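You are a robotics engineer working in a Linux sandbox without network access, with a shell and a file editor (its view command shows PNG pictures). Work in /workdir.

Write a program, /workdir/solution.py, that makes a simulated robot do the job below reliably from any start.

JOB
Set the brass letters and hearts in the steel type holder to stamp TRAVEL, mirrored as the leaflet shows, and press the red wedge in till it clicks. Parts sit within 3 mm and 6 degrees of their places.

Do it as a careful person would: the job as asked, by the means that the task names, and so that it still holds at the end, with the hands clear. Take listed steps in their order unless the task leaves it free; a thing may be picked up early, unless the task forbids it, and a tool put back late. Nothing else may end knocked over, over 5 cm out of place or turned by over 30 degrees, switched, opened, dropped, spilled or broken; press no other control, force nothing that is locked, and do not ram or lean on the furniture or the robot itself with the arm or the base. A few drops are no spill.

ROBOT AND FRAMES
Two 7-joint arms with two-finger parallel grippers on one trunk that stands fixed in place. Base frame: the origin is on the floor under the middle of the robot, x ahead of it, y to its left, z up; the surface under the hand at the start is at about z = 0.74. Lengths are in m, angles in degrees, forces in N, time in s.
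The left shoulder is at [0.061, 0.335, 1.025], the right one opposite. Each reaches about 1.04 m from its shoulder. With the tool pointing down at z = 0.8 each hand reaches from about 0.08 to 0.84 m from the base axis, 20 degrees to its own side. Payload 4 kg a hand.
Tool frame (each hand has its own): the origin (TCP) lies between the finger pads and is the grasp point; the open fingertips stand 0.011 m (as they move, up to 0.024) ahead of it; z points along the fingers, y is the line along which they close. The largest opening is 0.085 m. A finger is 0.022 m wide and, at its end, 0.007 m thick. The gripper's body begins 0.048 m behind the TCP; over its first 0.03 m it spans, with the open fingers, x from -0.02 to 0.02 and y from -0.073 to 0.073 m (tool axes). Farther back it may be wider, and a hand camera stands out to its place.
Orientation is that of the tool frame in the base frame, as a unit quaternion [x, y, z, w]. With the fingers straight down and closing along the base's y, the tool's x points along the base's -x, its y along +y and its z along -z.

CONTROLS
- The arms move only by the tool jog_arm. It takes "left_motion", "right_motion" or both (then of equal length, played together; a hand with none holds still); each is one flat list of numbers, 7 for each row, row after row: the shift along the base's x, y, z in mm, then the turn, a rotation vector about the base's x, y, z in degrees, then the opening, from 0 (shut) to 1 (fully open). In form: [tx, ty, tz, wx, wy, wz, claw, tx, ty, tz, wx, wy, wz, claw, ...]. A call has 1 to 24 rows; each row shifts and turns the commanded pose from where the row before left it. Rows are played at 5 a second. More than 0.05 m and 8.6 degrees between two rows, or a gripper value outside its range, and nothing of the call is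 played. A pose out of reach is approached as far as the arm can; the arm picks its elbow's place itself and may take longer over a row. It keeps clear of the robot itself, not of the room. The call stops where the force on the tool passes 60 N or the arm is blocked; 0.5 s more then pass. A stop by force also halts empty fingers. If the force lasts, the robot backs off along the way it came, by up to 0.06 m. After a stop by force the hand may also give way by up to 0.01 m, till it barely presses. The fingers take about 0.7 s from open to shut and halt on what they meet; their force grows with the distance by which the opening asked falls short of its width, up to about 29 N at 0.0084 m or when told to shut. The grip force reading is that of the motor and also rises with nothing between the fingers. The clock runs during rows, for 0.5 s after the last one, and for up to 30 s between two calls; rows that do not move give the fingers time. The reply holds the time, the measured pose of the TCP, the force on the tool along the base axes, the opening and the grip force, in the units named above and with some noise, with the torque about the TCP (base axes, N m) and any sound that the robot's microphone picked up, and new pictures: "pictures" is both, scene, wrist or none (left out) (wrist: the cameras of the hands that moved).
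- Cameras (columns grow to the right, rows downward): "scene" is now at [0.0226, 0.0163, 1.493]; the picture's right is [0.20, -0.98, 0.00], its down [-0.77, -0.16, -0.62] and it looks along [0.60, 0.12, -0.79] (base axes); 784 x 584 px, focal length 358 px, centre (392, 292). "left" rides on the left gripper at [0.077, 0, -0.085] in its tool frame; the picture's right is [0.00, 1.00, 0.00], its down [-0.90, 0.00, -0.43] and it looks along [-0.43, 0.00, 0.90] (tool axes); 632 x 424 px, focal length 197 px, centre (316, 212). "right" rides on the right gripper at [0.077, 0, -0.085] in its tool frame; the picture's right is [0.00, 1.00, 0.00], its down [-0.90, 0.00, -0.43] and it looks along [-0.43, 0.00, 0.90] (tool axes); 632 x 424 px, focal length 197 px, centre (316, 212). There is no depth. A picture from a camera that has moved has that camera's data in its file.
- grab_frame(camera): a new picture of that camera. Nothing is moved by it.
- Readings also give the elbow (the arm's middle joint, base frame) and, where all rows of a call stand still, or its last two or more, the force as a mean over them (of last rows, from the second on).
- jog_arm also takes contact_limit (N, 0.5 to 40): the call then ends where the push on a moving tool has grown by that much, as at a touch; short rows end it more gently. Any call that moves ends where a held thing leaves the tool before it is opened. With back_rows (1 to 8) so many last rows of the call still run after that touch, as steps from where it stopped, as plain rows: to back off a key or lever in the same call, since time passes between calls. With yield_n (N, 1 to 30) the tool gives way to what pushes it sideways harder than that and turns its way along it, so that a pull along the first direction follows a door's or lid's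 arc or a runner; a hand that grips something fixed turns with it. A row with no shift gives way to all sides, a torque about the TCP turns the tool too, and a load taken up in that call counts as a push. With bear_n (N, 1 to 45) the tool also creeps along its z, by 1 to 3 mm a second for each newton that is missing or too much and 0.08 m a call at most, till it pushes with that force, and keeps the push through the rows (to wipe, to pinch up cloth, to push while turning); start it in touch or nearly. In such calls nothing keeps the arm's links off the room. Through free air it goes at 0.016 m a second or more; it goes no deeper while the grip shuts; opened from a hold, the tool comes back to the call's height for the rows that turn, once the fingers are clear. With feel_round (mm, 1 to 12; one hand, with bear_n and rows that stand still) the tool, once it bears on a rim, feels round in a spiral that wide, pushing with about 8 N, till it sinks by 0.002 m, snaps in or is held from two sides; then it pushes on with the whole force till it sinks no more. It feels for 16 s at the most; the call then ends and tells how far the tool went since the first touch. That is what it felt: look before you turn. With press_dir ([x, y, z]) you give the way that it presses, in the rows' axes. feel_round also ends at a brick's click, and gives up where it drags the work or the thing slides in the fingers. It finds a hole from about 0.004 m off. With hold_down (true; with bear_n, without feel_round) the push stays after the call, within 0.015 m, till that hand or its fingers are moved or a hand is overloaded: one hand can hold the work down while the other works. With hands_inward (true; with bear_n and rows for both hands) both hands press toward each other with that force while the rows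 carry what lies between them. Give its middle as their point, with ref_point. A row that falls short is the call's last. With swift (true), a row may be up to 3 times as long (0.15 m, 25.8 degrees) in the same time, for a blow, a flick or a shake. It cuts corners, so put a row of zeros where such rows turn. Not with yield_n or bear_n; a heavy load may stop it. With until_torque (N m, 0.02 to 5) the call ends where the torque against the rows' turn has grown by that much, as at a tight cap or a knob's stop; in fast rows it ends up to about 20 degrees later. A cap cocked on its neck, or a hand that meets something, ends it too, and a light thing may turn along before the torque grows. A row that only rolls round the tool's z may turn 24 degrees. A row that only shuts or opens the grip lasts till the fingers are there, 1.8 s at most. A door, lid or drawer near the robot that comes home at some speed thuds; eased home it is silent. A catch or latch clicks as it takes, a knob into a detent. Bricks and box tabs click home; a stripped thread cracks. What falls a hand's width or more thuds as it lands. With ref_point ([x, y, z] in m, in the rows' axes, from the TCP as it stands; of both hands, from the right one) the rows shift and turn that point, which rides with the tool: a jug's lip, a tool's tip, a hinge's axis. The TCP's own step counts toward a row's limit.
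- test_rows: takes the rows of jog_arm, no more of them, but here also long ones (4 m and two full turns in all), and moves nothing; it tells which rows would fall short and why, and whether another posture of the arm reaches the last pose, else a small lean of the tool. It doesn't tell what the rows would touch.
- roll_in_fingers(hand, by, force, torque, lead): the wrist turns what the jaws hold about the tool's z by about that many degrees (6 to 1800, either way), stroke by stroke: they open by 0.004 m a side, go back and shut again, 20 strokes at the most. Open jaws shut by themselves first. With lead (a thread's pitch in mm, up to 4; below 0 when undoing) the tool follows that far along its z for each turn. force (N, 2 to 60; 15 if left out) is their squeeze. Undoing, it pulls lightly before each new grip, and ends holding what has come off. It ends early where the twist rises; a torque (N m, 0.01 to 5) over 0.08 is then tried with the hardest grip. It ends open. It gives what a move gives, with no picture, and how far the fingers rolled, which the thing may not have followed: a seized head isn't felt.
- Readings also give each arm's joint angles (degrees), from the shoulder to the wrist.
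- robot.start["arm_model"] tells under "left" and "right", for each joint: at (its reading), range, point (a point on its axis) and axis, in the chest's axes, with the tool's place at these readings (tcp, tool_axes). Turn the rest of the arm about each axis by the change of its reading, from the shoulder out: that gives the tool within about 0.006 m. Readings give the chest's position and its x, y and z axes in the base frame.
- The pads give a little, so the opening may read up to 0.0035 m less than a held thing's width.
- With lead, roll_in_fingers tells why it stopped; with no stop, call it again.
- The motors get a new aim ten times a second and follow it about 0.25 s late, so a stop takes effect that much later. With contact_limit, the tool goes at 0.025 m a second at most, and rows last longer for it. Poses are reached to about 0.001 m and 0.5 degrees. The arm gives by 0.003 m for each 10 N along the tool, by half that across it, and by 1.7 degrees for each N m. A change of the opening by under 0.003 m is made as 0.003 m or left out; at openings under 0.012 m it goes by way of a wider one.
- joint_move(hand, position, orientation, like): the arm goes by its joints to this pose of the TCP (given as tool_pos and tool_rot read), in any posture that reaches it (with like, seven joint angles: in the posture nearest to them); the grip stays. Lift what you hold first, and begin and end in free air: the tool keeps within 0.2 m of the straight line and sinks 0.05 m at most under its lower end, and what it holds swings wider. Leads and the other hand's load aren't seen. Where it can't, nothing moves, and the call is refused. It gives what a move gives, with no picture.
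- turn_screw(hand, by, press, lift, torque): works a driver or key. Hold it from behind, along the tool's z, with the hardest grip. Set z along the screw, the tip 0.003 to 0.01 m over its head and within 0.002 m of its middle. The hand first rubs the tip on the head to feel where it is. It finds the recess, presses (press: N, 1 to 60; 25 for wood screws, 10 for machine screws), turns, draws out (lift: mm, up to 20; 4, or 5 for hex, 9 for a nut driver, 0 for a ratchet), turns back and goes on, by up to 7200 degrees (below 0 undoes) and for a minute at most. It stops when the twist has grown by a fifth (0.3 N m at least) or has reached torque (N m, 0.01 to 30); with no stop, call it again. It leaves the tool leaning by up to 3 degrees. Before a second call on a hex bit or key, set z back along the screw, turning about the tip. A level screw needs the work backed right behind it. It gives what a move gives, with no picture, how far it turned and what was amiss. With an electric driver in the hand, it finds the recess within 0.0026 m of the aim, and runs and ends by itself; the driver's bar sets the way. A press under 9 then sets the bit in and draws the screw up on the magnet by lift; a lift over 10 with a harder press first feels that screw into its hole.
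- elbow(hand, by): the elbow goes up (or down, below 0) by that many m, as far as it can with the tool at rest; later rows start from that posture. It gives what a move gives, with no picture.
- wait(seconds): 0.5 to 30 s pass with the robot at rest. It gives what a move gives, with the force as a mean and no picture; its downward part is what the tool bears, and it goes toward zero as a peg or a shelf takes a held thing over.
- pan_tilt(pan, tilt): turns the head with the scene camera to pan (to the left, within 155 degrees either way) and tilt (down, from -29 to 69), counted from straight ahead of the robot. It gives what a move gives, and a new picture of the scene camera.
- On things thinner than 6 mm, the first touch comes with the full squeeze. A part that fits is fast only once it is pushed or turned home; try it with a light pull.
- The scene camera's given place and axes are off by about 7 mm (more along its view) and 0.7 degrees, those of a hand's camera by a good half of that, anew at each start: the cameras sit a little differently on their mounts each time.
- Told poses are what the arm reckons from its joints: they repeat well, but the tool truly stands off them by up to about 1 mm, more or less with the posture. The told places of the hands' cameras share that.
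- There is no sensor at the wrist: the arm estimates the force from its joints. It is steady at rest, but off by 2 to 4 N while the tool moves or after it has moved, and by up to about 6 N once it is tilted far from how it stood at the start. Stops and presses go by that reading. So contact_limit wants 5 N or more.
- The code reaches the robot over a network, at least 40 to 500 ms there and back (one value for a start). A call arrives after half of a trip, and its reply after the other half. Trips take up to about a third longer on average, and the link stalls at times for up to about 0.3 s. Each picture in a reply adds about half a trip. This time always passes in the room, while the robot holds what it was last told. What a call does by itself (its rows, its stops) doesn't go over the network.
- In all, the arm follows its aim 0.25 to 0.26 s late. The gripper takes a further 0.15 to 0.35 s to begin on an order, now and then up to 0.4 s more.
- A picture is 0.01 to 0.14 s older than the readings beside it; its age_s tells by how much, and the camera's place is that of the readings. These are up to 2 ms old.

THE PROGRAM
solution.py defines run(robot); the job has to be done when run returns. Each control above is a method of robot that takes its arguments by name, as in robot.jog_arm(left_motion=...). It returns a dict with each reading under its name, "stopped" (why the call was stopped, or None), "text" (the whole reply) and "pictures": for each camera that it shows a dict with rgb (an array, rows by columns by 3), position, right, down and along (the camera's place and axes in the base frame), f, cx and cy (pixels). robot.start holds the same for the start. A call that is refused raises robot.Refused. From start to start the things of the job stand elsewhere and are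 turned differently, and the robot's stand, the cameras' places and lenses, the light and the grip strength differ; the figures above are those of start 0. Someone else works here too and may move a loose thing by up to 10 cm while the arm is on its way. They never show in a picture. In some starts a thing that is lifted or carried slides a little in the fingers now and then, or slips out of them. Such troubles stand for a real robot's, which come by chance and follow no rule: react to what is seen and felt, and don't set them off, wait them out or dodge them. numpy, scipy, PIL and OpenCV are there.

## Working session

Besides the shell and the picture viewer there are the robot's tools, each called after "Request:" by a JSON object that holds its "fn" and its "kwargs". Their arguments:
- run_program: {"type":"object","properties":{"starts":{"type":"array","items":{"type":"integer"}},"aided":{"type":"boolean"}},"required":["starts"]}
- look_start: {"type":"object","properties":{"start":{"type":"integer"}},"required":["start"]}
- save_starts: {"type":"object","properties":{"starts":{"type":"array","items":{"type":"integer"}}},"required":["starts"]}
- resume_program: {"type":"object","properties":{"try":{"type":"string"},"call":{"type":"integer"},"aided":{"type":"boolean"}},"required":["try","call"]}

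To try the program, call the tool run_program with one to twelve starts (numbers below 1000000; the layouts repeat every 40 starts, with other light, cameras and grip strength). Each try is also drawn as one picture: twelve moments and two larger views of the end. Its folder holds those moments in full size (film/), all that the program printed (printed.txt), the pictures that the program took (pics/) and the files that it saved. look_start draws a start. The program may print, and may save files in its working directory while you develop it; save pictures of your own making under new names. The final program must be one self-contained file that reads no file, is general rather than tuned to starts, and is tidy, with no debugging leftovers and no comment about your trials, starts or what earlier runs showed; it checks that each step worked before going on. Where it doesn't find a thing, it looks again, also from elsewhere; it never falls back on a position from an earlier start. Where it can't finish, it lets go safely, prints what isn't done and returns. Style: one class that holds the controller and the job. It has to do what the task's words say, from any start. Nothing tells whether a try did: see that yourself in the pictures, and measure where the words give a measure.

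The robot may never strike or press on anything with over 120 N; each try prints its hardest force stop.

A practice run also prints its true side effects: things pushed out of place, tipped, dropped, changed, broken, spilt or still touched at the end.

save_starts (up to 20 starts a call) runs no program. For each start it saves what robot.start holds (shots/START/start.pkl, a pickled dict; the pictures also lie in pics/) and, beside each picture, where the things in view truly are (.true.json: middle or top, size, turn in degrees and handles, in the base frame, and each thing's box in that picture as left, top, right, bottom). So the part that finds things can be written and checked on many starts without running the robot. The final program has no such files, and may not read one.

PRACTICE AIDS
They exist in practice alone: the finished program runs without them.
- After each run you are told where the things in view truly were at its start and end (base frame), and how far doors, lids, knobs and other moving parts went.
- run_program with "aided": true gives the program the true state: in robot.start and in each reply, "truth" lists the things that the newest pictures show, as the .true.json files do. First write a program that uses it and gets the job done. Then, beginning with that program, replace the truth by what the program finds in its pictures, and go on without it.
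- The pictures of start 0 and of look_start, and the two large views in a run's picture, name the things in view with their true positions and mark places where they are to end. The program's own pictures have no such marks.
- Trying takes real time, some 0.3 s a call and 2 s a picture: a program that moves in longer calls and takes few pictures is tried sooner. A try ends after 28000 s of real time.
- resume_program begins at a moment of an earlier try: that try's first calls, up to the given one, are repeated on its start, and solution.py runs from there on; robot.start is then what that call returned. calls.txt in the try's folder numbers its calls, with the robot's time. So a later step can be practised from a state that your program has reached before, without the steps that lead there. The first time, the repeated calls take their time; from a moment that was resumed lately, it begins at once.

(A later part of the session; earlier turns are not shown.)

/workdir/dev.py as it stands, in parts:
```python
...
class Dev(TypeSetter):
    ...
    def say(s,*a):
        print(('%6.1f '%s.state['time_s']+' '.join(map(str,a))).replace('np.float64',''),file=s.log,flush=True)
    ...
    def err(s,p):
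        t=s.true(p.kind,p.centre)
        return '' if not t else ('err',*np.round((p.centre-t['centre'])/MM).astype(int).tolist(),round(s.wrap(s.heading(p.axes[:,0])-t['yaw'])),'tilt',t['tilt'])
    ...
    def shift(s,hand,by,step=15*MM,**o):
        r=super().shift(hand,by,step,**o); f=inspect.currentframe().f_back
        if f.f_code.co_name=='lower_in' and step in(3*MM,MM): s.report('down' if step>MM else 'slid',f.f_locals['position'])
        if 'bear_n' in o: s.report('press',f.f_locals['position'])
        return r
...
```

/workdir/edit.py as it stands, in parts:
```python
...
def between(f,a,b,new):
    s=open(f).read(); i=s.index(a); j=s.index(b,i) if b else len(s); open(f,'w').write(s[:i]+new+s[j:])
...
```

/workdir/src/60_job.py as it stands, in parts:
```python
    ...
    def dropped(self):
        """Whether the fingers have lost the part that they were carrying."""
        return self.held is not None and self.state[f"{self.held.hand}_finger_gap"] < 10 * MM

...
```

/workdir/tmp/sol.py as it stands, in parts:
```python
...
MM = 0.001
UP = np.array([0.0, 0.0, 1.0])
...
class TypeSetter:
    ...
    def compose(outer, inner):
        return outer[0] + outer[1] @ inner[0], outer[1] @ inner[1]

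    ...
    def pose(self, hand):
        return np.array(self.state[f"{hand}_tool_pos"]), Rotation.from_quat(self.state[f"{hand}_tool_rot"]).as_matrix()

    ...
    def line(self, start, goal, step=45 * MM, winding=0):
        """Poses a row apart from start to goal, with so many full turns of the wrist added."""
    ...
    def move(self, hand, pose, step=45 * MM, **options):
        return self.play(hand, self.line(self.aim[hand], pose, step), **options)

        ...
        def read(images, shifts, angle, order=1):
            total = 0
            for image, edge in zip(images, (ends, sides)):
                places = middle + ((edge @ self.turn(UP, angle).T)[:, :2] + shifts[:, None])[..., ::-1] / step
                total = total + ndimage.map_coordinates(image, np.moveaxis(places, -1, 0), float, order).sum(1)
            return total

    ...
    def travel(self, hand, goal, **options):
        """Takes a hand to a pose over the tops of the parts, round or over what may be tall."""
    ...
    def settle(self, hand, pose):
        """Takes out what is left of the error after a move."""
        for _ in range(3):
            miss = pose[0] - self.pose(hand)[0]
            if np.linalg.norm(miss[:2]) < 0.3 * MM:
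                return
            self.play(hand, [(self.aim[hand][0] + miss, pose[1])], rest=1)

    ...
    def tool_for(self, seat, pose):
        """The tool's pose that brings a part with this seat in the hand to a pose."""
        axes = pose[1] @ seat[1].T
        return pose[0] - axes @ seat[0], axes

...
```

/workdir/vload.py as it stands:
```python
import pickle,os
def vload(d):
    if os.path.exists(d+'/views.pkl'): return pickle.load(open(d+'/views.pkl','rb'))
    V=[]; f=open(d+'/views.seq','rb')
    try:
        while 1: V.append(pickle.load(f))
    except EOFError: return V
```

Request:
{"fn": "run_program", "kwargs": {"starts": [206,218,221], "aided": true}}

```text
start 206: the program ran to its end; ended at 781 s after 414 calls; force stops 0; side effects: none; picture: runs/035_start206/film.png
truly, at the start (base frame, m): brass heart middle [0.748, 0.39, 0.752], turned -125.0 degrees; letter l type middle [0.81, 0.047, 0.752], turned 172.0 degrees; letter e type middle [0.591, 0.025, 0.752], turned 180.0 degrees; letter v type middle [0.718, 0.34, 0.752], turned 136.0 degrees; letter a type middle [0.689, -0.174, 0.752], turned 74.0 degrees; letter r type middle [0.74, 0.29, 0.752], turned 157.0 degrees; letter t type middle [0.629, 0.01, 0.752], turned 119.0 degrees; brass heart middle [0.768, -0.142, 0.752], turned -31.0 degrees; locking wedge middle [0.537, 0.168, 0.748], turned -94.0 degrees; letter k type middle [0.705, -0.09, 0.752], turned -88.0 degrees; corner post middle [0.7, -0.33, 0.798], turned -90.0 degrees; corner post middle [0.7, -0.39, 0.798], turned -90.0 degrees; corner post middle [0.76, -0.33, 0.798], turned -90.0 degrees; brass candle cup middle [0.505, 0.546, 0.752], turned 180.0 degrees; post holder middle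 [0.73, -0.36, 0.75], turned -90.0 degrees; corner post middle [0.76, -0.39, 0.798], turned -90.0 degrees
truly, at the end (base frame, m): brass heart middle [0.71, 0.027, 0.76], turned -90.0 degrees; letter l type middle [0.71, 0.135, 0.76], turned -90.0 degrees; letter e type middle [0.71, 0.118, 0.76], turned -90.0 degrees; letter v type middle [0.71, 0.1, 0.76], turned -90.0 degrees; letter a type middle [0.71, 0.08, 0.76], turned -90.0 degrees; letter r type middle [0.71, 0.06, 0.76], turned -90.0 degrees; letter t type middle [0.71, 0.043, 0.76], turned -90.0 degrees; brass heart middle [0.71, 0.151, 0.76], turned -90.0 degrees; locking wedge middle [0.71, 0.01, 0.759], turned 90.0 degrees; brass candle cup middle [0.505, 0.546, 0.752], turned 180.0 degrees; brass candle cup middle [0.505, 0.618, 0.752], turned 180.0 degrees; brass candle cup middle [0.565, 0.582, 0.752], turned 180.0 degrees; brass candle cup middle [0.505, 0.69, 0.752], turned 180.0 degrees; brass candle cup middle [0.565, 0.654, 0.752], turned 180.0 degrees; heart figure middle [0.67, 0.55, 0.769], turned -90.0 degrees; five figure middle [0.67, 0.618, 0.776], turned -90.0 degrees
TRAVEL is set, and the wedge has clicked.
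pics 78 cpu 35 MB 235

start 218: the program ran to its end; ended at 816 s after 433 calls; force stops 0; side effects: none; picture: runs/035_start218/film.png
truly, at the start (base frame, m): brass heart middle [0.78, 0.299, 0.752], turned 39.0 degrees; letter l type middle [0.671, 0.307, 0.752], turned 59.0 degrees; letter e type middle [0.486, -0.001, 0.752], turned 70.0 degrees; letter v type middle [0.605, 0.362, 0.752], turned 15.0 degrees; letter a type middle [0.738, 0.281, 0.752], turned -68.0 degrees; letter r type middle [0.745, 0.057, 0.752], turned -31.0 degrees; letter t type middle [0.611, -0.147, 0.752], turned 19.0 degrees; brass heart middle [0.553, 0.005, 0.752], turned -4.0 degrees; locking wedge middle [0.695, 0.369, 0.748], turned 40.0 degrees; brass candle cup middle [0.455, 0.496, 0.752], turned 180.0 degrees; heart figure middle [0.62, 0.5, 0.769], turned -90.0 degrees; brass candle cup middle [0.515, 0.532, 0.752], turned 180.0 degrees; brass candle cup middle [0.455, 0.568, 0.752], turned 180.0 degrees; five figure middle [0.62, 0.568, 0.776], turned -90.0 degrees; birthday candle middle [0.725, 0.49, 0.785], turned 180.0 degrees; brass candle cup middle [0.515, 0.604, 0.752], turned 180.0 degrees
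truly, at the end (base frame, m): brass heart middle [0.66, -0.023, 0.76], turned -90.0 degrees; letter l type middle [0.66, 0.085, 0.76], turned -90.0 degrees; letter e type middle [0.66, 0.068, 0.76], turned -90.0 degrees; letter v type middle [0.66, 0.05, 0.76], turned -90.0 degrees; letter a type middle [0.66, 0.03, 0.76], turned -90.0 degrees; letter r type middle [0.66, 0.01, 0.76], turned -90.0 degrees; letter t type middle [0.66, -0.007, 0.76], turned -90.0 degrees; brass heart middle [0.66, 0.101, 0.76], turned -90.0 degrees; locking wedge middle [0.66, -0.04, 0.759], turned -90.0 degrees; brass candle cup middle [0.455, 0.496, 0.752], turned 180.0 degrees; brass candle cup middle [0.455, 0.568, 0.752], turned 180.0 degrees; brass candle cup middle [0.455, 0.64, 0.752], turned 180.0 degrees; brass candle cup middle [0.515, 0.532, 0.752], turned 180.0 degrees; brass candle cup middle [0.515, 0.604, 0.752], turned 180.0 degrees; heart figure middle [0.62, 0.5, 0.769], turned -90.0 degrees; five figure middle [0.62, 0.568, 0.776], turned -90.0 degrees
TRAVEL is set, and the wedge has clicked.
pics 77 cpu 34 MB 236

start 221: the program ran to its end; ended at 1254 s after 607 calls; force stops 0; side effects: none; picture: runs/035_start221/film.png
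truly, at the start (base frame, m): brass heart middle [0.517, 0.13, 0.752], turned -131.0 degrees; letter l type middle [0.712, 0.147, 0.752], turned -101.0 degrees; letter e type middle [0.638, -0.4, 0.752], turned -24.0 degrees; letter v type middle [0.714, 0.266, 0.752], turned -14.0 degrees; letter a type middle [0.501, -0.111, 0.752], turned 92.0 degrees; letter r type middle [0.587, 0.142, 0.752], turned 58.0 degrees; letter t type middle [0.574, -0.26, 0.752], turned -133.0 degrees; brass heart middle [0.598, -0.333, 0.752], turned 72.0 degrees; locking wedge middle [0.683, 0.225, 0.748], turned -81.0 degrees; corner post middle [0.65, -0.48, 0.798], turned -90.0 degrees; corner post middle [0.65, -0.54, 0.798], turned -90.0 degrees; letter k type middle [0.655, -0.24, 0.752], turned -88.0 degrees; corner post middle [0.71, -0.48, 0.798], turned -90.0 degrees; post holder middle [0.68, -0.51, 0.75], turned -90.0 degrees; corner post middle [0.71, -0.54, 0.798], turned -90.0 degrees; star panel middle [0.825, -0.458, 0.789], turned -90.0 degrees
truly, at the end (base frame, m): brass heart middle [0.66, 0.001, 0.76], turned -90.0 degrees; letter l type middle [0.66, -0.015, 0.76], turned -90.0 degrees; letter e type middle [0.66, -0.032, 0.76], turned -90.0 degrees; letter v type middle [0.66, -0.05, 0.76], turned -90.0 degrees; letter a type middle [0.661, -0.07, 0.76], turned -90.0 degrees; letter r type middle [0.661, -0.09, 0.76], turned -90.0 degrees; letter t type middle [0.661, -0.107, 0.76], turned -90.0 degrees; brass heart middle [0.661, -0.123, 0.76], turned -89.0 degrees; locking wedge middle [0.66, -0.14, 0.759], turned 90.0 degrees; brass candle cup middle [0.455, 0.54, 0.752], turned -180.0 degrees; brass candle cup middle [0.455, 0.468, 0.752],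 turned -180.0 degrees; brass candle cup middle [0.455, 0.396, 0.752], turned -180.0 degrees; brass candle cup middle [0.515, 0.504, 0.752], turned -180.0 degrees; brass candle cup middle [0.515, 0.432, 0.752], turned -180.0 degrees; flower figure middle [0.62, 0.536, 0.773], turned -90.0 degrees; five figure middle [0.62, 0.468, 0.776], turned -90.0 degrees
TRAVEL is set, and the wedge has clicked.
pics 124 cpu 47 MB 236
```

```bash
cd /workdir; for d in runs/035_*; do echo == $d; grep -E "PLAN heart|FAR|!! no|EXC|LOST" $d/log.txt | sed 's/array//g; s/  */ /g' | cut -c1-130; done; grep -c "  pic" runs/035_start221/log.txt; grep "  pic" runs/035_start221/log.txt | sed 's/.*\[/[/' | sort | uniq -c
```

```text
== runs/035_start206
 115.5 PLAN heart left goal [ 0.767 -0.142 0.752] cost 32.2 yaw -31 lean 38 open 35 match 0.98 ('err', -1, 0, 0, 0, 'tilt', 0) [42
 147.7 !! FAR [0.904 0.15 0.752]
 154.2 PLAN heart left goal [0.905 0.151 0.752] cost 20.8 yaw 9 lean 38 open 35 match 0.99 ('err', 0, 0, 0, 0, 'tilt', 0) [ -2. 67
 167.4 !! LOST heart [0.752 0.105 0.825]
 187.5 PLAN heart left goal [0.825 0.108 0.756] cost 16.5 yaw 180 lean 25 open 36 match 0.00 ('err', -1, -1, 5, 103, 'tilt', 90) [
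 234.4 PLAN heart left goal [ 0.497 -0.001 0.752] cost 0.5 yaw -89 lean 35 open 28 match -0.50 ('err', 0, -1, 0, -179, 'tilt', 90)
 259.7 PLAN heart left insert [0.5 0. 0.752] cost 0.0 yaw 141 lean 0 open 35 match 1.00 ('err', -1, -1, 0, 0, 'tilt', 0) [ 24. 40.
 372.2 !! LOST E [0.587 0.024 0.805]
 522.0 !! LOST R [0.737 0.291 0.806]
 601.8 PLAN heart left insert [0.748 0.389 0.752] cost 2.9 yaw 55 lean 6 open 35 match 0.99 ('err', 0, -1, 0, 0, 'tilt', 0) [-6. 5
== runs/035_start218
 103.3 PLAN heart left goal [ 0.528 -0.05 0.752] cost 39.0 yaw -8 lean 38 open 35 match 0.99 ('err', 0, 1, 0, 0, 'tilt', 0) [ 25. 
 126.9 !! FAR [0.855 0.09 0.752]
 152.3 PLAN heart left goal [0.853 0.09 0.752] cost 37.6 yaw 11 lean 25 open 35 match 0.98 ('err', -1, 0, 0, 0, 'tilt', 0) [ -1. 7
 167.5 !! LOST heart [0.838 0.088 0.806]
 182.0 PLAN heart left goal [0.854 0.09 0.752] cost 38.0 yaw -170 lean 52 open 35 match 0.98 ('err', 0, 0, 0, 0, 'tilt', 0) [ 16. 
 212.7 PLAN heart left insert [0.479 0.101 0.752] cost 0.0 yaw 90 lean 0 open 35 match 0.99 ('err', -1, 0, 0, 0, 'tilt', 0) [ -6. 
 506.2 PLAN heart left insert [0.78 0.299 0.752] cost 0.8 yaw 39 lean 6 open 35 match 0.99 ('err', 0, 0, 0, 0, 'tilt', 0) [ 3. 59.
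 525.2 !! LOST heart [0.736 0.166 0.827]
 549.1 PLAN heart left goal [0.777 0.16 0.748] cost 4.4 yaw 154 lean 55 open 31 match -0.76 ('err', 1, 0, 0, -93, 'tilt', 90) [14.
 601.2 PLAN heart left insert [ 0.479 -0.001 0.752] cost 0.2 yaw 14 lean 0 open 35 match 0.99 ('err', 0, 0, 0, 0, 'tilt', 0) [31. 
 682.6 !! LOST wedge [0.683 0.36 0.799]
== runs/035_start221
 118.8 PLAN heart left goal [0.517 0.13 0.752] cost 0.2 yaw -41 lean 38 open 28 match 0.98 ('err', 0, 0, 0, 0, 'tilt', 0) [50. 50.
 134.8 !! LOST heart [0.649 0.067 0.824]
 137.9 !! FAR [ 0.856 -0.03 0.752]
 248.8 PLAN heart right goal [0.583 0.089 0.748] cost 0.9 yaw -32 lean 35 open 35 match -0.66 ('err', 1, 1, 0, 75, 'tilt', 90) [ 2
 285.4 PLAN heart right insert [ 0.48 -0.001 0.752] cost 0.0 yaw 148 lean 0 open 35 match 0.99 ('err', 0, 0, 0, 0, 'tilt', 0) [47.
 467.5 !! LOST V [0.713 0.265 0.807]
 655.8 PLAN heart right insert [ 0.599 -0.332 0.752] cost 0.0 yaw 72 lean 0 open 35 match 0.99 ('err', 1, 1, 0, 0, 'tilt', 0) [21.
 672.3 !! LOST heart [ 0.613 -0.294 0.825]
 687.2 PLAN heart right insert [ 0.598 -0.304 0.752] cost 0.0 yaw 101 lean 0 open 35 match 0.99 ('err', 0, 1, 0, 0, 'tilt', 0) [22
 719.1 !! LOST heart [ 0.48 -0.005 0.793]
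 735.2 PLAN heart right insert [0.481 0.002 0.752] cost 0.0 yaw -89 lean 0 open 35 match 0.97 ('err', 0, 1, 0, 1, 'tilt', 0) [ 17.
 748.0 !! LOST heart [ 0.481 -0.002 0.811]
 783.1 PLAN heart right goal [ 0.505 -0.021 0.752] cost 0.6 yaw 81 lean 35 open 28 match -0.57 ('err', 0, 1, 0, 0, 'tilt', 90) [54
 813.2 PLAN heart right insert [ 0.481 -0. 0.752] cost 0.0 yaw -149 lean 0 open 35 match 0.97 ('err', 0, 0, 0, 0, 'tilt', 0) [36. 
 823.8 !! LOST heart [ 0.6 -0.112 0.824]
 856.1 PLAN heart right goal [ 0.543 -0.121 0.748] cost 0.9 yaw 8 lean 35 open 35 match -0.66 ('err', 1, 1, 0, 85, 'tilt', 90) [ 1
 895.8 PLAN heart right insert [ 0.481 -0. 0.752] cost 0.0 yaw -72 lean 0 open 35 match 0.98 ('err', 0, 1, 0, 0, 'tilt', 0) [ 7. 4
 910.6 !! LOST heart [ 0.538 -0.056 0.824]
 943.6 PLAN heart right goal [0.493 0.011 0.748] cost 1.0 yaw -91 lean 35 open 35 match -0.68 ('err', 0, 0, 0, -84, 'tilt', 90) [ 
 973.1 PLAN heart right insert [0.48 0.001 0.752] cost 0.0 yaw -30 lean 0 open 35 match 0.99 ('err', 0, 1, 0, 1, 'tilt', 0) [ 9. 5
1016.2 PLAN heart right insert [0.481 0.001 0.752] cost 0.0 yaw -88 lean 0 open 35 match 0.97 ('err', 0, 1, 0, 2, 'tilt', 0) [ 12.
124
     10 ['glance_at_holder', 'insert']
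      5 ['look_at', 'calibrate', 'ready', 'examine']
     10 ['look_at', 'calibrate', 'ready', 'find_holder']
     23 ['look_at', 'confirm', 'confirm']
     51 ['look_at', 'examine', 'find']
      5 ['look_at', 'find']
      1 ['survey', 'find']
      1 ['survey', 'find_holder', '<module>']
      1 ['view_holder', 'find_holder']
      1 ['view_holder', 'insert']
      2 ['view_holder', 'read_line', 'read_line', 'lock']
     14 ['view_holder', 'read_line', 'read_line']
```

```bash
cd /workdir && awk '$1>650 && $1<1060' runs/035_start221/log.txt | grep -v "  pic" | sed 's/array//g; s/  */ /g; s/; the commanded pose is now the measured one//' | cut -c1-190
```

```text
 650.1 holder q 0.214 moved [0.7 0.6] -0.3 ('err', [-1.4, 0.5], (0.2))
 650.1 LINE 7 heart(-0.8,0.5,1) L(-0.7,-0.2,-0) E(-0.7,-0.3,-1) V(-0.8,-0.1,0) A(-0.8,0.0,0) R(-0.7,0.0,0) T(-0.5,-0.0,0)
 655.8 PLAN heart right insert [ 0.599 -0.332 0.752] cost 0.0 yaw 72 lean 0 open 35 match 0.99 ('err', 1, 1, 0, 0, 'tilt', 0) [21. 49. 26.]
 672.3 !! play right False stopped in row 7 (right hand): the held thing left the tool [ -48.2 -127.9 -0.4] [11.9, 45.8, 14.6, 81.0, -12.5, 54.8, -61.0] 0.0
 672.3 !! ASIDE
 672.3 !! LOST heart [ 0.613 -0.294 0.825]
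 678.9 holder q 0.211 moved [-0.1 -0.2] 0.0 ('err', [-1.5, 0.2], (0.2))
 678.9 LINE 7 heart(-0.6,0.7,0) L(-0.5,0.1,-1) E(-0.5,-0.2,-1) V(-0.6,0.2,0) A(-0.5,0.2,1) R(-0.5,0.2,0) T(-0.3,0.2,-0)
 687.2 PLAN heart right insert [ 0.598 -0.304 0.752] cost 0.0 yaw 101 lean 0 open 35 match 0.99 ('err', 0, 1, 0, 0, 'tilt', 0) [22. 44. 19.]
 705.0 holder q 0.168 moved [-0.3 -0.1] 0.3 ('err', [-1.8, -0.1], (0.5))
 714.2 down [ 2.8 -0.3 8.3] [-1.6 0.8 -1.1] STOP
 716.0 !! ASIDE
 719.1 !! play right False stopped in row 12 (right hand): the held thing left the tool [ 0.4 -0.2 0.6] [25.7, 48.1, -20.4, 86.5, 19.9, 49.1, 37.5] 0.0
 719.1 !! LOST heart [ 0.48 -0.005 0.793]
 726.7 holder q 0.204 moved [0.3 0.2] -0.1 ('err', [-1.5, 0.1], (0.4))
 726.7 LINE 7 heart(-0.6,0.8,-1) L(-0.4,0.2,-0) E(-0.3,-0.1,-1) V(-0.4,0.2,-0) A(-0.4,0.2,0) R(-0.3,0.0,0) T(-0.0,-0.0,-0)
 735.2 PLAN heart right insert [0.481 0.002 0.752] cost 0.0 yaw -89 lean 0 open 35 match 0.97 ('err', 0, 1, 0, 1, 'tilt', 0) [ 17. 42. -23.]
 748.0 !! play right False stopped in row 1 (right hand): the held thing left the tool [-179.6 164. -14.4] [25.4, 47.0, -21.9, 85.2, 20.5, 51.9, 36.8] 0.0
 748.0 !! ASIDE
 748.0 !! LOST heart [ 0.481 -0.002 0.811]
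 755.3 holder q 0.201 moved [-0.1 0.4] -0.3 ('err', [-1.7, 0.7], (0.0))
 755.3 LINE 7 heart(-0.6,0.1,0) L(-0.5,-0.4,-0) E(-0.4,-0.6,-0) V(-0.5,-0.1,0) A(-0.5,-0.1,1) R(-0.4,-0.1,0) T(-0.2,-0.0,0)
 777.9 type heart 5 [ 0.505 -0.02 0.752] (([-0.15, -0.99, 0. ]), ([ 0., -1., 0.]), (-0.7), ('err', 0, 1, 0, 0, 'tilt', 90))
 783.1 PLAN heart right goal [ 0.505 -0.021 0.752] cost 0.6 yaw 81 lean 35 open 28 match -0.57 ('err', 0, 1, 0, 0, 'tilt', 90) [54. 52. 25.]
 813.2 PLAN heart right insert [ 0.481 -0. 0.752] cost 0.0 yaw -149 lean 0 open 35 match 0.97 ('err', 0, 0, 0, 0, 'tilt', 0) [36. 36. -4.]
 823.8 !! play right False stopped in row 8 (right hand): the held thing left the tool [-60.4 53.8 -1. ] [14.4, 50.1, -14.8, 72.8, 13.2, 58.9, 39.6] 0.0
 823.8 !! ASIDE
 823.8 !! LOST heart [ 0.6 -0.112 0.824]
 830.6 holder q 0.219 moved [-0.2 -0.3] 0.0 ('err', [-1.9, 0.5], (0.0))
 830.6 LINE 7 heart(-0.5,0.3,1) L(-0.4,-0.2,-0) E(-0.3,-0.4,-0) V(-0.4,-0.0,0) A(-0.4,0.0,0) R(-0.3,0.1,1) T(-0.1,0.2,-0)
 852.4 type heart 5 [ 0.543 -0.121 0.748] (([-0.99, -0.14, 0. ]), ([-1., -0., 0.]), (-0.75), ('err', 1, 1, 0, 85, 'tilt', 90))
 856.1 PLAN heart right goal [ 0.543 -0.121 0.748] cost 0.9 yaw 8 lean 35 open 35 match -0.66 ('err', 1, 1, 0, 85, 'tilt', 90) [ 1. 53. -33.]
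 895.8 PLAN heart right insert [ 0.481 -0. 0.752] cost 0.0 yaw -72 lean 0 open 35 match 0.98 ('err', 0, 1, 0, 0, 'tilt', 0) [ 7. 49. -39.]
 910.6 !! play right False stopped in row 4 (right hand): the held thing left the tool [-122.1 109.5 -0.9] [9.5, 51.5, -37.8, 80.4, 33.3, 59.4, 48.5] 0.0
 910.6 !! ASIDE
 910.6 !! LOST heart [ 0.538 -0.056 0.824]
 917.8 holder q 0.207 moved [ 0.3 -0.1] 0.2 ('err', [-1.6, 0.2], (0.3))
 917.8 LINE 7 heart(-0.6,0.6,0) L(-0.5,0.0,-0) E(-0.4,-0.2,-1) V(-0.5,0.1,-0) A(-0.4,0.1,0) R(-0.3,0.1,0) T(-0.1,0.0,-0)
 939.8 type heart 5 [0.493 0.011 0.748] (([0.01, 1. , 0. ]), ([-1., -0., 0.]), (-0.87), ('err', 0, 0, 0, -84, 'tilt', 90))
 943.6 PLAN heart right goal [0.493 0.011 0.748] cost 1.0 yaw -91 lean 35 open 35 match -0.68 ('err', 0, 0, 0, -84, 'tilt', 90) [ 10. 47. -35.]
 973.1 PLAN heart right insert [0.48 0.001 0.752] cost 0.0 yaw -30 lean 0 open 35 match 0.99 ('err', 0, 1, 0, 1, 'tilt', 0) [ 9. 55. -44.]
 984.5 holder q 0.171 moved [-0.3 -0.2] 0.3 ('err', [-1.9, -0.2], (0.6))
 993.5 down [2.9 0.2 9. ] [-2.5 0.4 -0.9] STOP
 995.1 !! ASIDE
1008.2 holder q 0.204 moved [0.3 0.4] -0.2 ('err', [-1.6, 0.3], (0.4))
1008.2 LINE 7 heart(-0.6,0.8,-0) L(-0.5,0.2,-0) E(-0.5,-0.1,-1) V(-0.5,0.2,-0) A(-0.5,0.2,0) R(-0.4,0.1,0) T(-0.2,0.1,-0)
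1016.2 PLAN heart right insert [0.481 0.001 0.752] cost 0.0 yaw -88 lean 0 open 35 match 0.97 ('err', 0, 1, 0, 2, 'tilt', 0) [ 12. 44. -31.]
1030.2 holder q 0.173 moved [ 0.2 -0.6] 0.3 ('err', [-1.4, -0.5], (0.7))
1039.2 down [ 2.7 -0.2 0.2] [-3.5 0.3 1.8] None
1042.1 slid [-0.1 -0.4 0.3] [-3.8 -0.8 0.8] None
1048.9 holder q 0.208 moved [0.1 0.4] -0.4 ('err', [-1.2, 0.3], (0.3))
1048.9 LINE 8 heart(-0.9,0.7,1) L(-0.8,0.1,-1) E(-0.8,-0.1,-0) V(-0.8,0.3,-0) A(-0.8,0.3,0) R(-0.7,0.2,0) T(-0.5,0.2,-0) heart(-0.1,0.3,1)
1057.4 !! ELBOW right [-96, 30, -88, 107, 31, 74, 109] [-80, 11, -52, 108, 10, 66, 134]
```

```bash
cd /workdir && grep "glance" runs/035_start221/log.txt | tail -3; python - <<'E'
from vload import vload
import numpy as np,glob,re
def scan(d):
    V=vload(d); L=open(d+'/log.txt').read().split('\n'); out=[]
    for i,l in enumerate(L):
        m=re.search(r"pic (\d+) \w+ \['glance",l)
        if m:
            v=V[int(m[1])]; kind,seat=v['held']; c=v['pose'][0]+v['pose'][1]@seat[0]
            T=[t for t in v['truth'] if 'centre' in t]
            t=min(T,key=lambda t:np.linalg.norm(c-t['centre']))
            dn=[x for x in L[i:i+6] if ' down ' in x]
            out.append((m[1],kind,((t['centre']-c)@v['pose'][1]*1000).round(1).tolist(),t['tilt'],dn and re.sub(' +',' ',dn[0])[6:]))
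    return out
for o in scan('runs/035_start221'): print(o)
for d in sorted(glob.glob('runs/03[345]_*'))[:-1]:
    for o in scan(d):
        if np.abs(o[2]).max()>2.2 or 'STOP' in str(o[4]): print(d[5:],o)
E
```

```text
 984.5   pic 97 right ['glance_at_holder', 'insert']
1030.2   pic 101 right ['glance_at_holder', 'insert']
1202.3   pic 121 right ['glance_at_holder', 'insert']
('37', 'heart', [-0.7, 0.8, -0.2], 0, ' down [ 2.2 -0.3 0.2] [-1.1 0. 1.4] None')
('43', 'E', [-0.4, 0.7, -0.2], 1, ' down [3.2 0. 0.2] [-1.3 -0.2 1.4] None')
('48', 'V', [-0.1, -0.3, 1.8], 2, ' down [ 3.3 -0.1 3.2] [ 0.7 -0.9 5.3] None')
('51', 'A', [-1.0, 0.4, 0.4], 1, ' down [ 3. -0. 0.7] [-1.5 0.3 1. ] None')
('54', 'R', [-0.2, -0.4, -1.2], 0, ' down [ 3.3 -0.3 3.2] [-3.6 0. 5.1] None')
('57', 'T', [-1.5, -0.0, -0.0], 0, ' down [ 2.8 -0.2 0.7] [-1.5 -0.1 2. ] None')
('63', 'heart', [-0.3, 0.6, 0.1], 0, ' down [ 2.8 -0.3 8.3] [-1.6 0.8 -1.1] STOP')
('97', 'heart', [-0.3, 0.7, 0.1], 0, ' down [2.9 0.2 9. ] [-2.5 0.4 -0.9] STOP')
('101', 'heart', [-0.5, 0.4, -0.3], 0, ' down [ 2.7 -0.2 0.2] [-3.5 0.3 1.8] None')
('121', 'wedge', [0.1, -0.2, 2.3], 1, ' down [1.6 0.4 2.9] [-2.8 -2.2 5.7] None')
033_start166 ('40', 'A', [-0.1, 0.0, 3.0], 2, ' down [ 3. -0.2 3.2] [-5.5 0.5 4.4] None')
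033_start62 ('60', 'E', [0.5, 0.4, 3.1], 1, ' down [2.6 0.4 4.7] [ 0.8 -0.5 6.9] None')
033_start62 ('123', 'wedge', [-0.1, -0.2, -0.1], 0, ' down [1.7 0.3 1.7] [0.4 0. 1.3] STOP')
034_start201 ('55', 'wedge', [0.4, -0.5, 2.8], 1, ' down [ 1.4 -0.7 4. ] [-3.3 -2.2 7.1] None')
034_start202 ('13', 'heart', [0.8, -0.0, 0.2], 0, 'down [3.3 0.9 9.8] [ 0.8 -0.2 1.6] STOP')
034_start202 ('35', 'E', [-1.2, 0.1, -0.5], 0, ' down [2.9 0.5 9.6] [-1.1 -1.3 1.6] STOP')
034_start202 ('39', 'E', [-0.2, 0.2, 0.2], 0, ' down [ 2.9 -0.5 7.9] [-0.6 -2.1 1.1] STOP')
034_start204 ('31', 'V', [-0.2, -0.2, 2.8], 0, ' down [3.6 0.5 2.4] [0.3 1.5 2.9] None')
034_start204 ('59', 'wedge', [-0.1, -1.5, -0.1], 1, ' down [ 1. -0.3 1.2] [-0.1 1. 0.9] STOP')
035_start218 ('74', 'wedge', [-0.2, -0.3, 0.3], 0, ' down [ 1.1 -0.2 1.4] [-0.9 -0.7 2. ] STOP')
```

```bash
cd /workdir && python - <<'E'
import glob,re,numpy as np
n=0;S=[];ok=[]
for d in sorted(glob.glob('runs/02[0-7]_*')+glob.glob('runs/03[345]_*')):
    try: L=open(d+'/log.txt').read().split('\n')
    except: continue
    for i,l in enumerate(L):
        m=re.search(r"down \[(.*?)\] \[(.*?)\] (\w+)",l)
        if m:
            v=np.array(m[1].split(),float); n+=1
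            h=[x for x in L[max(0,i-4):i] if 'holder q' in x]
            p=[x for x in L[:i] if 'PLAN' in x][-1].split()
            if v[2]>6: S.append(1); print(d[5:],p[2],p[3],'lean',p[p.index('lean')+1],v,h and re.sub(r'.*err.,','',h[-1]))
            else: ok.append(v)
print(n,len(S),np.std(ok,0),np.mean(ok,0))
E
```

```text
022_start14 E left lean 0 [ 3.2 -0.5  8.5]  [-1.1, 1.1], (-0.1))
022_start17 R right lean 0 [2.2 0.  8.2]  [-0.5, 0.2], (0.6))
023_start19 L left lean 0 [3.9 0.4 8.2]  [-0.9, -0.3], (0.2))
023_start20 L left lean 0 [3.5 0.5 9.1]  [-0.7, 0.5], (0.4))
023_start20 L left lean 0 [3.2 0.2 8.9]  [-0.4, 0.1], (0.4))
023_start26 L left lean 6 [ 2.9  1.  13.4]  [-0.1, 0.9], (-0.1))
023_start28 heart left lean 18 [ 3.1 -0.1  9.5]  [-0.0, 1.3], (-0.5))
024_start86 E left lean 0 [ 3.8 -0.1  8.5]  [-0.8, -0.1], (0.2))
025_start36 T right lean 0 [ 2.4 -0.5  7.5]  [-0.9, 0.0], (0.6))
025_start38 T right lean 12 [ 2.6 -0.3  8. ]  [-0.4, 0.3], (0.3))
026_start42 V left lean 0 [4.1 0.3 8.8]  [-0.6, 0.7], (0.4))
027_start113 A left lean 0 [ 2.7 -0.3 10.3]  [0.1, -0.2], (-0.0))
027_start118 E left lean 12 [ 3.8 -0.3  8. ]  [-1.4, 0.3], (-0.0))
034_start202 heart left lean 0 [3.3 0.9 9.8]  [0.5, 1.3], (-0.5))
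034_start202 E right lean 0 [2.9 0.5 9.6]  [-0.8, 1.5], (-0.8))
034_start202 E right lean 0 [ 2.9 -0.5  7.9]  [-1.4, 0.8], (0.1))
035_start221 heart right lean 0 [ 2.8 -0.3  8.3]  [-1.8, -0.1], (0.5))
035_start221 heart right lean 0 [2.9 0.2 9. ]  [-1.9, -0.2], (0.6))
498 18 [0.72088268 0.33457685 0.82073262] [2.82270833 0.06       0.37854167]
```

```bash
cd /workdir && python - <<'E'
from edit import *
between(J,'''    def lower_in(self, place):''','''        if not wedge:
            left =''','''    def lower_in(self, place):
        """Lowers the held part into the channel and slides it up to the line. Tells whether it went in."""
        grip, hand = self.held, self.held.hand
        forward, across = self.holder[1].T[:2]
        wedge = grip.part.kind == "wedge"
        position, axes = self.tool_for(grip.seat, self.compose(self.holder, place))
        for aside in (0, MM, -MM):  # if it lands on the rim, it is tried a little to either side
            above = (position + (0.5 if wedge else 3) * MM * forward + aside * across + 28 * MM * UP, axes)
            arrived = self.move(hand, above, step=10 * MM, rest=1) if aside else self.travel(hand, above)
            if not arrived or self.dropped():
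                return False
            self.settle(hand, above)
            self.shift(hand, (position[2] - 0.3 * MM - self.pose(hand)[0][2]) * UP, step=3 * MM, contact_limit=8)
            reached = self.pose(hand)[0]
            if reached[2] < position[2] + 6 * MM:
                break
        else:
            self.shift(hand, 30 * MM * UP, step=10 * MM)
            return False
''')
E
awk 'length>120{print FILENAME":"FNR": "length}' src/*.py; sed -n '/def lower_in/,/def point_at/p' src/60_job.py
cat > devrim.py <<'E'


class Rim(Dev):
    def lower_in(s,place):
        rng=np.random.default_rng(int(s.state['time_s']*10)); e=rng.choice([-1.3,1.3])
        s.say('!! DEV OFFSET',e)
        return super().lower_in((place[0]+(0,e*MM,0),place[1]))
Dev=Rim
E
python build.py dev.py devrim.py
```

```text
    def lower_in(self, place):
        """Lowers the held part into the channel and slides it up to the line. Tells whether it went in."""
        grip, hand = self.held, self.held.hand
        forward, across = self.holder[1].T[:2]
        wedge = grip.part.kind == "wedge"
        position, axes = self.tool_for(grip.seat, self.compose(self.holder, place))
        for aside in (0, MM, -MM):  # if it lands on the rim, it is tried a little to either side
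            above = (position + (0.5 if wedge else 3) * MM * forward + aside * across + 28 * MM * UP, axes)
            arrived = self.move(hand, above, step=10 * MM, rest=1) if aside else self.travel(hand, above)
            if not arrived or self.dropped():
                return False
            self.settle(hand, above)
            self.shift(hand, (position[2] - 0.3 * MM - self.pose(hand)[0][2]) * UP, step=3 * MM, contact_limit=8)
            reached = self.pose(hand)[0]
            if reached[2] < position[2] + 6 * MM:
                break
        else:
            self.shift(hand, 30 * MM * UP, step=10 * MM)
            return False
        if not wedge:
            left = (position - 0.8 * MM * forward - reached) @ forward
            self.shift(hand, (reached[2] + 0.3 * MM - self.aim[hand][0][2]) * UP)
            self.shift(hand, left * forward, step=MM, rest=1)
        return True

    def point_at(self, hand, tip):
1687 lines
```

Request:
{"fn": "run_program", "kwargs": {"starts": [209,210,211], "aided": true}}

```text
start 209: the program ran to its end; ended at 929 s after 460 calls; force stops 0; side effects: none; picture: runs/036_start209/film.png
truly, at the start (base frame, m): brass heart middle [0.675, 0.189, 0.752], turned 82.0 degrees; letter l type middle [0.544, -0.027, 0.752], turned 13.0 degrees; letter e type middle [0.543, -0.157, 0.752], turned -148.0 degrees; letter v type middle [0.454, 0.114, 0.752], turned -25.0 degrees; letter a type middle [0.47, -0.06, 0.752], turned 56.0 degrees; letter r type middle [0.872, 0.115, 0.752], turned -165.0 degrees; letter t type middle [0.454, -0.206, 0.752], turned -172.0 degrees; brass heart middle [0.696, -0.352, 0.752], turned -31.0 degrees; locking wedge middle [0.708, -0.21, 0.748], turned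 150.0 degrees; letter k type middle [0.605, -0.24, 0.752], turned -88.0 degrees; corner post middle [0.6, -0.48, 0.798], turned -90.0 degrees; corner post middle [0.66, -0.48, 0.798], turned -90.0 degrees; steel type holder middle [0.61, -0.032, 0.749], turned -90.0 degrees; letter f type middle [0.705, -0.17, 0.752], turned -93.0 degrees; corner post middle [0.6, -0.54, 0.798], turned -90.0 degrees; corner post middle [0.66, -0.54, 0.798], turned -90.0 degrees
truly, at the end (base frame, m): brass heart middle [0.608, 0.001, 0.76], turned -89.0 degrees; letter l type middle [0.608, -0.015, 0.76], turned -89.0 degrees; letter e type middle [0.609, -0.032, 0.76], turned -89.0 degrees; letter v type middle [0.609, -0.05, 0.76], turned -89.0 degrees; letter a type middle [0.609, -0.07, 0.76], turned -89.0 degrees; letter r type middle [0.609, -0.09, 0.76], turned -89.0 degrees; letter t type middle [0.609, -0.107, 0.76], turned -89.0 degrees; brass heart middle [0.61, -0.123, 0.76], turned -89.0 degrees; locking wedge middle [0.609, -0.14, 0.759], turned -90.0 degrees; brass candle cup middle [0.405, 0.54, 0.752], turned 180.0 degrees; brass candle cup middle [0.405, 0.468, 0.752], turned 180.0 degrees; brass candle cup middle [0.465, 0.504, 0.752], turned 180.0 degrees; brass candle cup middle [0.405, 0.396, 0.752], turned 180.0 degrees; brass candle cup middle [0.465, 0.432, 0.752], turned 180.0 degrees; flower figure middle [0.57, 0.536, 0.773], turned -90.0 degrees; five figure middle [0.57, 0.468, 0.776], turned -90.0 degrees
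TRAVEL is set, and the wedge has clicked.
pics 77 cpu 40 MB 236

start 210: the program ran to its end; ended at 613 s after 339 calls; force stops 0; side effects: none; picture: runs/036_start210/film.png
truly, at the start (base frame, m): brass heart middle [0.798, 0.28, 0.752], turned -95.0 degrees; letter l type middle [0.666, 0.214, 0.752], turned -57.0 degrees; letter e type middle [0.542, -0.217, 0.752], turned 56.0 degrees; letter v type middle [0.589, 0.359, 0.752], turned 73.0 degrees; letter a type middle [0.699, 0.33, 0.752], turned 12.0 degrees; letter r type middle [0.506, 0.312, 0.752], turned 48.0 degrees; letter t type middle [0.639, -0.129, 0.752], turned -125.0 degrees; brass heart middle [0.443, -0.089, 0.752], turned -161.0 degrees; locking wedge middle [0.483, 0.029, 0.748], turned -136.0 degrees; letter k type middle [0.555, -0.09, 0.752], turned -88.0 degrees; birthday candle middle [0.625, 0.54, 0.785], turned 180.0 degrees; letter y type middle [0.667, 0.28, 0.752], turned -86.0 degrees; heart figure middle [0.52, 0.55, 0.769], turned -90.0 degrees; corner post middle [0.55, -0.33, 0.798], turned -90.0 degrees; birthday candle middle [0.625, 0.579, 0.785], turned 180.0 degrees; corner post middle [0.61, -0.33, 0.798], turned -90.0 degrees
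truly, at the end (base frame, m): brass heart middle [0.56, 0.027, 0.76], turned -90.0 degrees; letter l type middle [0.559, 0.135, 0.76], turned -90.0 degrees; letter e type middle [0.559, 0.118, 0.76], turned -90.0 degrees; letter v type middle [0.559, 0.1, 0.76], turned -90.0 degrees; letter a type middle [0.559, 0.079, 0.76], turned -90.0 degrees; letter r type middle [0.559, 0.06, 0.76], turned -90.0 degrees; letter t type middle [0.559, 0.043, 0.76], turned -90.0 degrees; brass heart middle [0.559, 0.151, 0.76], turned -90.0 degrees; locking wedge middle [0.559, 0.009, 0.759], turned 90.0 degrees; brass candle cup middle [0.355, 0.546, 0.752], turned 180.0 degrees; brass candle cup middle [0.355, 0.618, 0.752], turned 180.0 degrees; brass candle cup middle [0.415, 0.582, 0.752], turned 180.0 degrees; brass candle cup middle [0.415, 0.654, 0.752], turned 180.0 degrees; heart figure middle [0.52, 0.55, 0.769], turned -90.0 degrees; brass candle cup middle [0.355, 0.69, 0.752], turned 180.0 degrees; five figure middle [0.52, 0.618, 0.776], turned -90.0 degrees
TRAVEL is set, and the wedge has clicked.
pics 64 cpu 30 MB 236

start 211: the program ran to its end; ended at 650 s after 346 calls; force stops 0; side effects: none; picture: runs/036_start211/film.png
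truly, at the start (base frame, m): brass heart middle [0.645, 0.39, 0.752], turned 161.0 degrees; letter l type middle [0.479, 0.189, 0.752], turned 122.0 degrees; letter e type middle [0.61, -0.065, 0.752], turned 155.0 degrees; letter v type middle [0.486, 0.084, 0.752], turned -85.0 degrees; letter a type middle [0.674, 0.265, 0.752], turned -33.0 degrees; letter r type middle [0.636, 0.141, 0.752], turned -150.0 degrees; letter t type middle [0.693, 0.17, 0.752], turned -49.0 degrees; brass heart middle [0.618, 0.274, 0.752], turned -161.0 degrees; locking wedge middle [0.619, -0.163, 0.748], turned 144.0 degrees; letter y type middle [0.667, 0.33, 0.752], turned -86.0 degrees; steel type holder middle [0.56, 0.168, 0.749], turned -90.0 degrees; letter p type middle [0.667, 0.21, 0.752], turned -88.0 degrees; letter k type middle [0.555, -0.04, 0.752], turned -88.0 degrees; corner post middle [0.55, -0.28, 0.798], turned -90.0 degrees; corner post middle [0.61, -0.28, 0.798], turned -90.0 degrees; corner post middle [0.55, -0.34, 0.798], turned -90.0 degrees
truly, at the end (base frame, m): brass heart middle [0.56, 0.077, 0.76], turned -91.0 degrees; letter l type middle [0.559, 0.185, 0.76], turned -90.0 degrees; letter e type middle [0.56, 0.168, 0.76], turned -90.0 degrees; letter v type middle [0.559, 0.15, 0.76], turned -90.0 degrees; letter a type middle [0.56, 0.13, 0.76], turned -90.0 degrees; letter r type middle [0.56, 0.11, 0.76], turned -90.0 degrees; letter t type middle [0.56, 0.093, 0.76], turned -92.0 degrees; brass heart middle [0.56, 0.201, 0.76], turned -90.0 degrees; locking wedge middle [0.56, 0.06, 0.759], turned -90.0 degrees; brass candle cup middle [0.355, 0.596, 0.752], turned 180.0 degrees; brass candle cup middle [0.415, 0.632, 0.752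], turned 180.0 degrees; brass candle cup middle [0.355, 0.668, 0.752], turned 180.0 degrees; heart figure middle [0.52, 0.6, 0.769], turned -90.0 degrees; brass candle cup middle [0.415, 0.704, 0.752], turned 180.0 degrees; five figure middle [0.52, 0.668, 0.776], turned -90.0 degrees; brass candle cup middle [0.355, 0.74, 0.752], turned 180.0 degrees
TRAVEL is set, and the wedge has clicked.
pics 62 cpu 32 MB 237
```

```bash
cd /workdir && for d in runs/036_*; do echo == $d; grep -E "DEV OFFSET| down|ASIDE|CLOSED|EXC" $d/log.txt | sed -E 's/^ *[0-9.]+ +//; s/!! DEV OFFSET/\n/; s/down \[ *[-0-9.]+ +([-0-9.]+) +([-0-9.]+) *\].*/(\1,\2)/' | tr -d '\n' | sed -E 's/ (-?1.3)/\n\1/g'; echo; done; grep "PLAN R" runs/036_start209/log.txt | cut -c1-140; grep -o '"letter r type"[^}]*' shots/9/pics/*.true.json | head -2 | cut -c1-200
```

```text
== runs/036_start209

-1.3(1.1,0.9)
-1.3(1.,0.4)
1.3(-0.6,8.7)(1.7,10.)(-1.1,0.4)
1.3(-0.9,8.1)(1.8,9.8)(-0.7,7.4)!! ASIDE!! ASIDE
1.3(-0.4,-0.3)
1.3(-0.8,0.3)
1.3(-0.8,-0.1)
-1.3(0.9,0.2)
1.3(-0.9,9.)(1.8,10.1)(-1.1,8.5)!! ASIDE
1.3(-0.9,8.7)(1.4,9.9)(-1.4,-0.2)
-1.3(1.5,3.)
== runs/036_start210

-1.3(1.,0.2)
-1.3(-0.1,10.)(2.,0.)
-1.3(0.4,0.1)
-1.3(1.8,-0.2)
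1.3(-0.2,0.2)
1.3(-0.7,0.)
-1.3(0.9,0.2)
1.3(0.1,0.6)
-1.3(1.3,1.4)
== runs/036_start211

1.3(-0.7,0.1)
-1.3(1.1,0.)
1.3(-0.5,0.2)
-1.3(0.6,0.)
-1.3(1.7,-0.2)
-1.3(0.2,9.8)(1.7,0.2)
1.3(-0.1,-0.3)
1.3(-0.3,-0.3)
1.3(-0.3,8.6)(1.3,10.1)(-1.1,1.)
 453.9 PLAN R left goal [0.872 0.115 0.752] cost 35.9 yaw 15 lean 38 open 35 match 0.99 ('err', 0, 0, 0, 0, 'tilt', 0) [21. 66. 30.]
 474.7 PLAN R left goal [0.872 0.115 0.752] cost 37.4 yaw 15 lean 25 open 35 match 0.99 ('err', 0, 0, 0, 0, 'tilt', 0) [23. 65. 29.]
 517.7 PLAN R left insert [0.479 0.    0.752] cost 0.2 yaw -90 lean 0 open 35 match 0.99 ('err', -1, -1, 0, 0, 'tilt', 0) [57. 51. 25.]
shots/9/pics/000_left.true.json:"letter r type", "centre": [0.872, 0.115, 0.752], "size": [0.018, 0.022, 0.023], "yaw": -165.0, "tilt": 0, "foot_top_z": [0.74, 0.763], "box": [297, 308, 308, 322]
shots/9/pics/000_right.true.json:"letter r type", "centre": [0.872, 0.115, 0.752], "size": [0.018, 0.022, 0.023], "yaw": -165.0, "tilt": 0, "foot_top_z": [0.74, 0.763]
```

```bash
cd /workdir && awk '$1>440 && $1<520' runs/036_start209/log.txt | sed 's/array//g; s/  */ /g; s/; the commanded pose is now the measured one//' | cut -c1-190; cat crop.py | head -20
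```

```text
 442.2 slid [ 0.7 -0.7 1.2] [-2.8 -1. -0.2] None
 449.2 pic 38 left ['view_holder', 'read_line', 'read_line']
 449.2 holder q 0.152 moved [0.1 0. ] 0.2 ('err', [0.3, -0.5], (-0.5))
 449.2 LINE 5 heart(-0.8,-0.3,0) L(-0.7,-0.6,-0) E(-0.8,-0.1,-0) V(-0.8,-0.2,1) A(0.6,-0.1,0)
 453.9 pic 39 left ['look_at', 'confirm', 'confirm']
 453.9 PLAN R left goal [0.872 0.115 0.752] cost 35.9 yaw 15 lean 38 open 35 match 0.99 ('err', 0, 0, 0, 0, 'tilt', 0) [21. 66. 30.]
 464.6 !! TAKE FAILED None 0.0312
 471.6 pic 40 left ['look_at', 'examine', 'find']
 474.7 pic 41 left ['look_at', 'confirm', 'confirm']
 474.7 PLAN R left goal [0.872 0.115 0.752] cost 37.4 yaw 15 lean 25 open 35 match 0.99 ('err', 0, 0, 0, 0, 'tilt', 0) [23. 65. 29.]
 507.7 pic 42 left ['look_at', 'examine', 'find']
 517.7 !! ELBOW left [72, 62, 63, 75, -54, 75, -100] [57, 51, 25, 74, -22, 60, -120]
 517.7 pic 43 left ['look_at', 'confirm', 'confirm']
 517.7 PLAN R left insert [0.479 0. 0.752] cost 0.2 yaw -90 lean 0 open 35 match 0.99 ('err', -1, -1, 0, 0, 'tilt', 0) [57. 51. 25.]
# crop.py run x y z ids... : zoomed crops round a point
import sys,pickle,numpy as np,cv2,build
from PIL import Image
m=build.module(); b=build.bare(m); V=__import__('vload').vload('runs/'+sys.argv[1]); p=np.array(list(map(float,sys.argv[2:5]))); A=[];B=[]
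for i in map(int,sys.argv[5:]):
    k=V[i]; b.mount[k['camera']]=k['mount']; v=b.develop(k['camera'],k['pic']); c=b.project(v,p)
    f=lambda a:cv2.resize(cv2.getRectSubPix(a,(80,80),tuple(c)),None,fx=3.3,fy=3.3,interpolation=cv2.INTER_CUBIC)
    a=f(np.clip(v.rgb*1.4,0,255).astype(np.uint8)); cv2.putText(a,str(i),(4,18),0,.6,(255,0,255),2); A.append(a)
    B.append(f(np.dstack([np.clip(v.gold,0,255),np.clip(v.gold,0,255),np.clip(v.brassiness>m.BRASS,0,1)*90]).astype(np.uint8)))
Image.fromarray(np.vstack([np.hstack(A),np.hstack(B)])).save('tmp/a.png')
```

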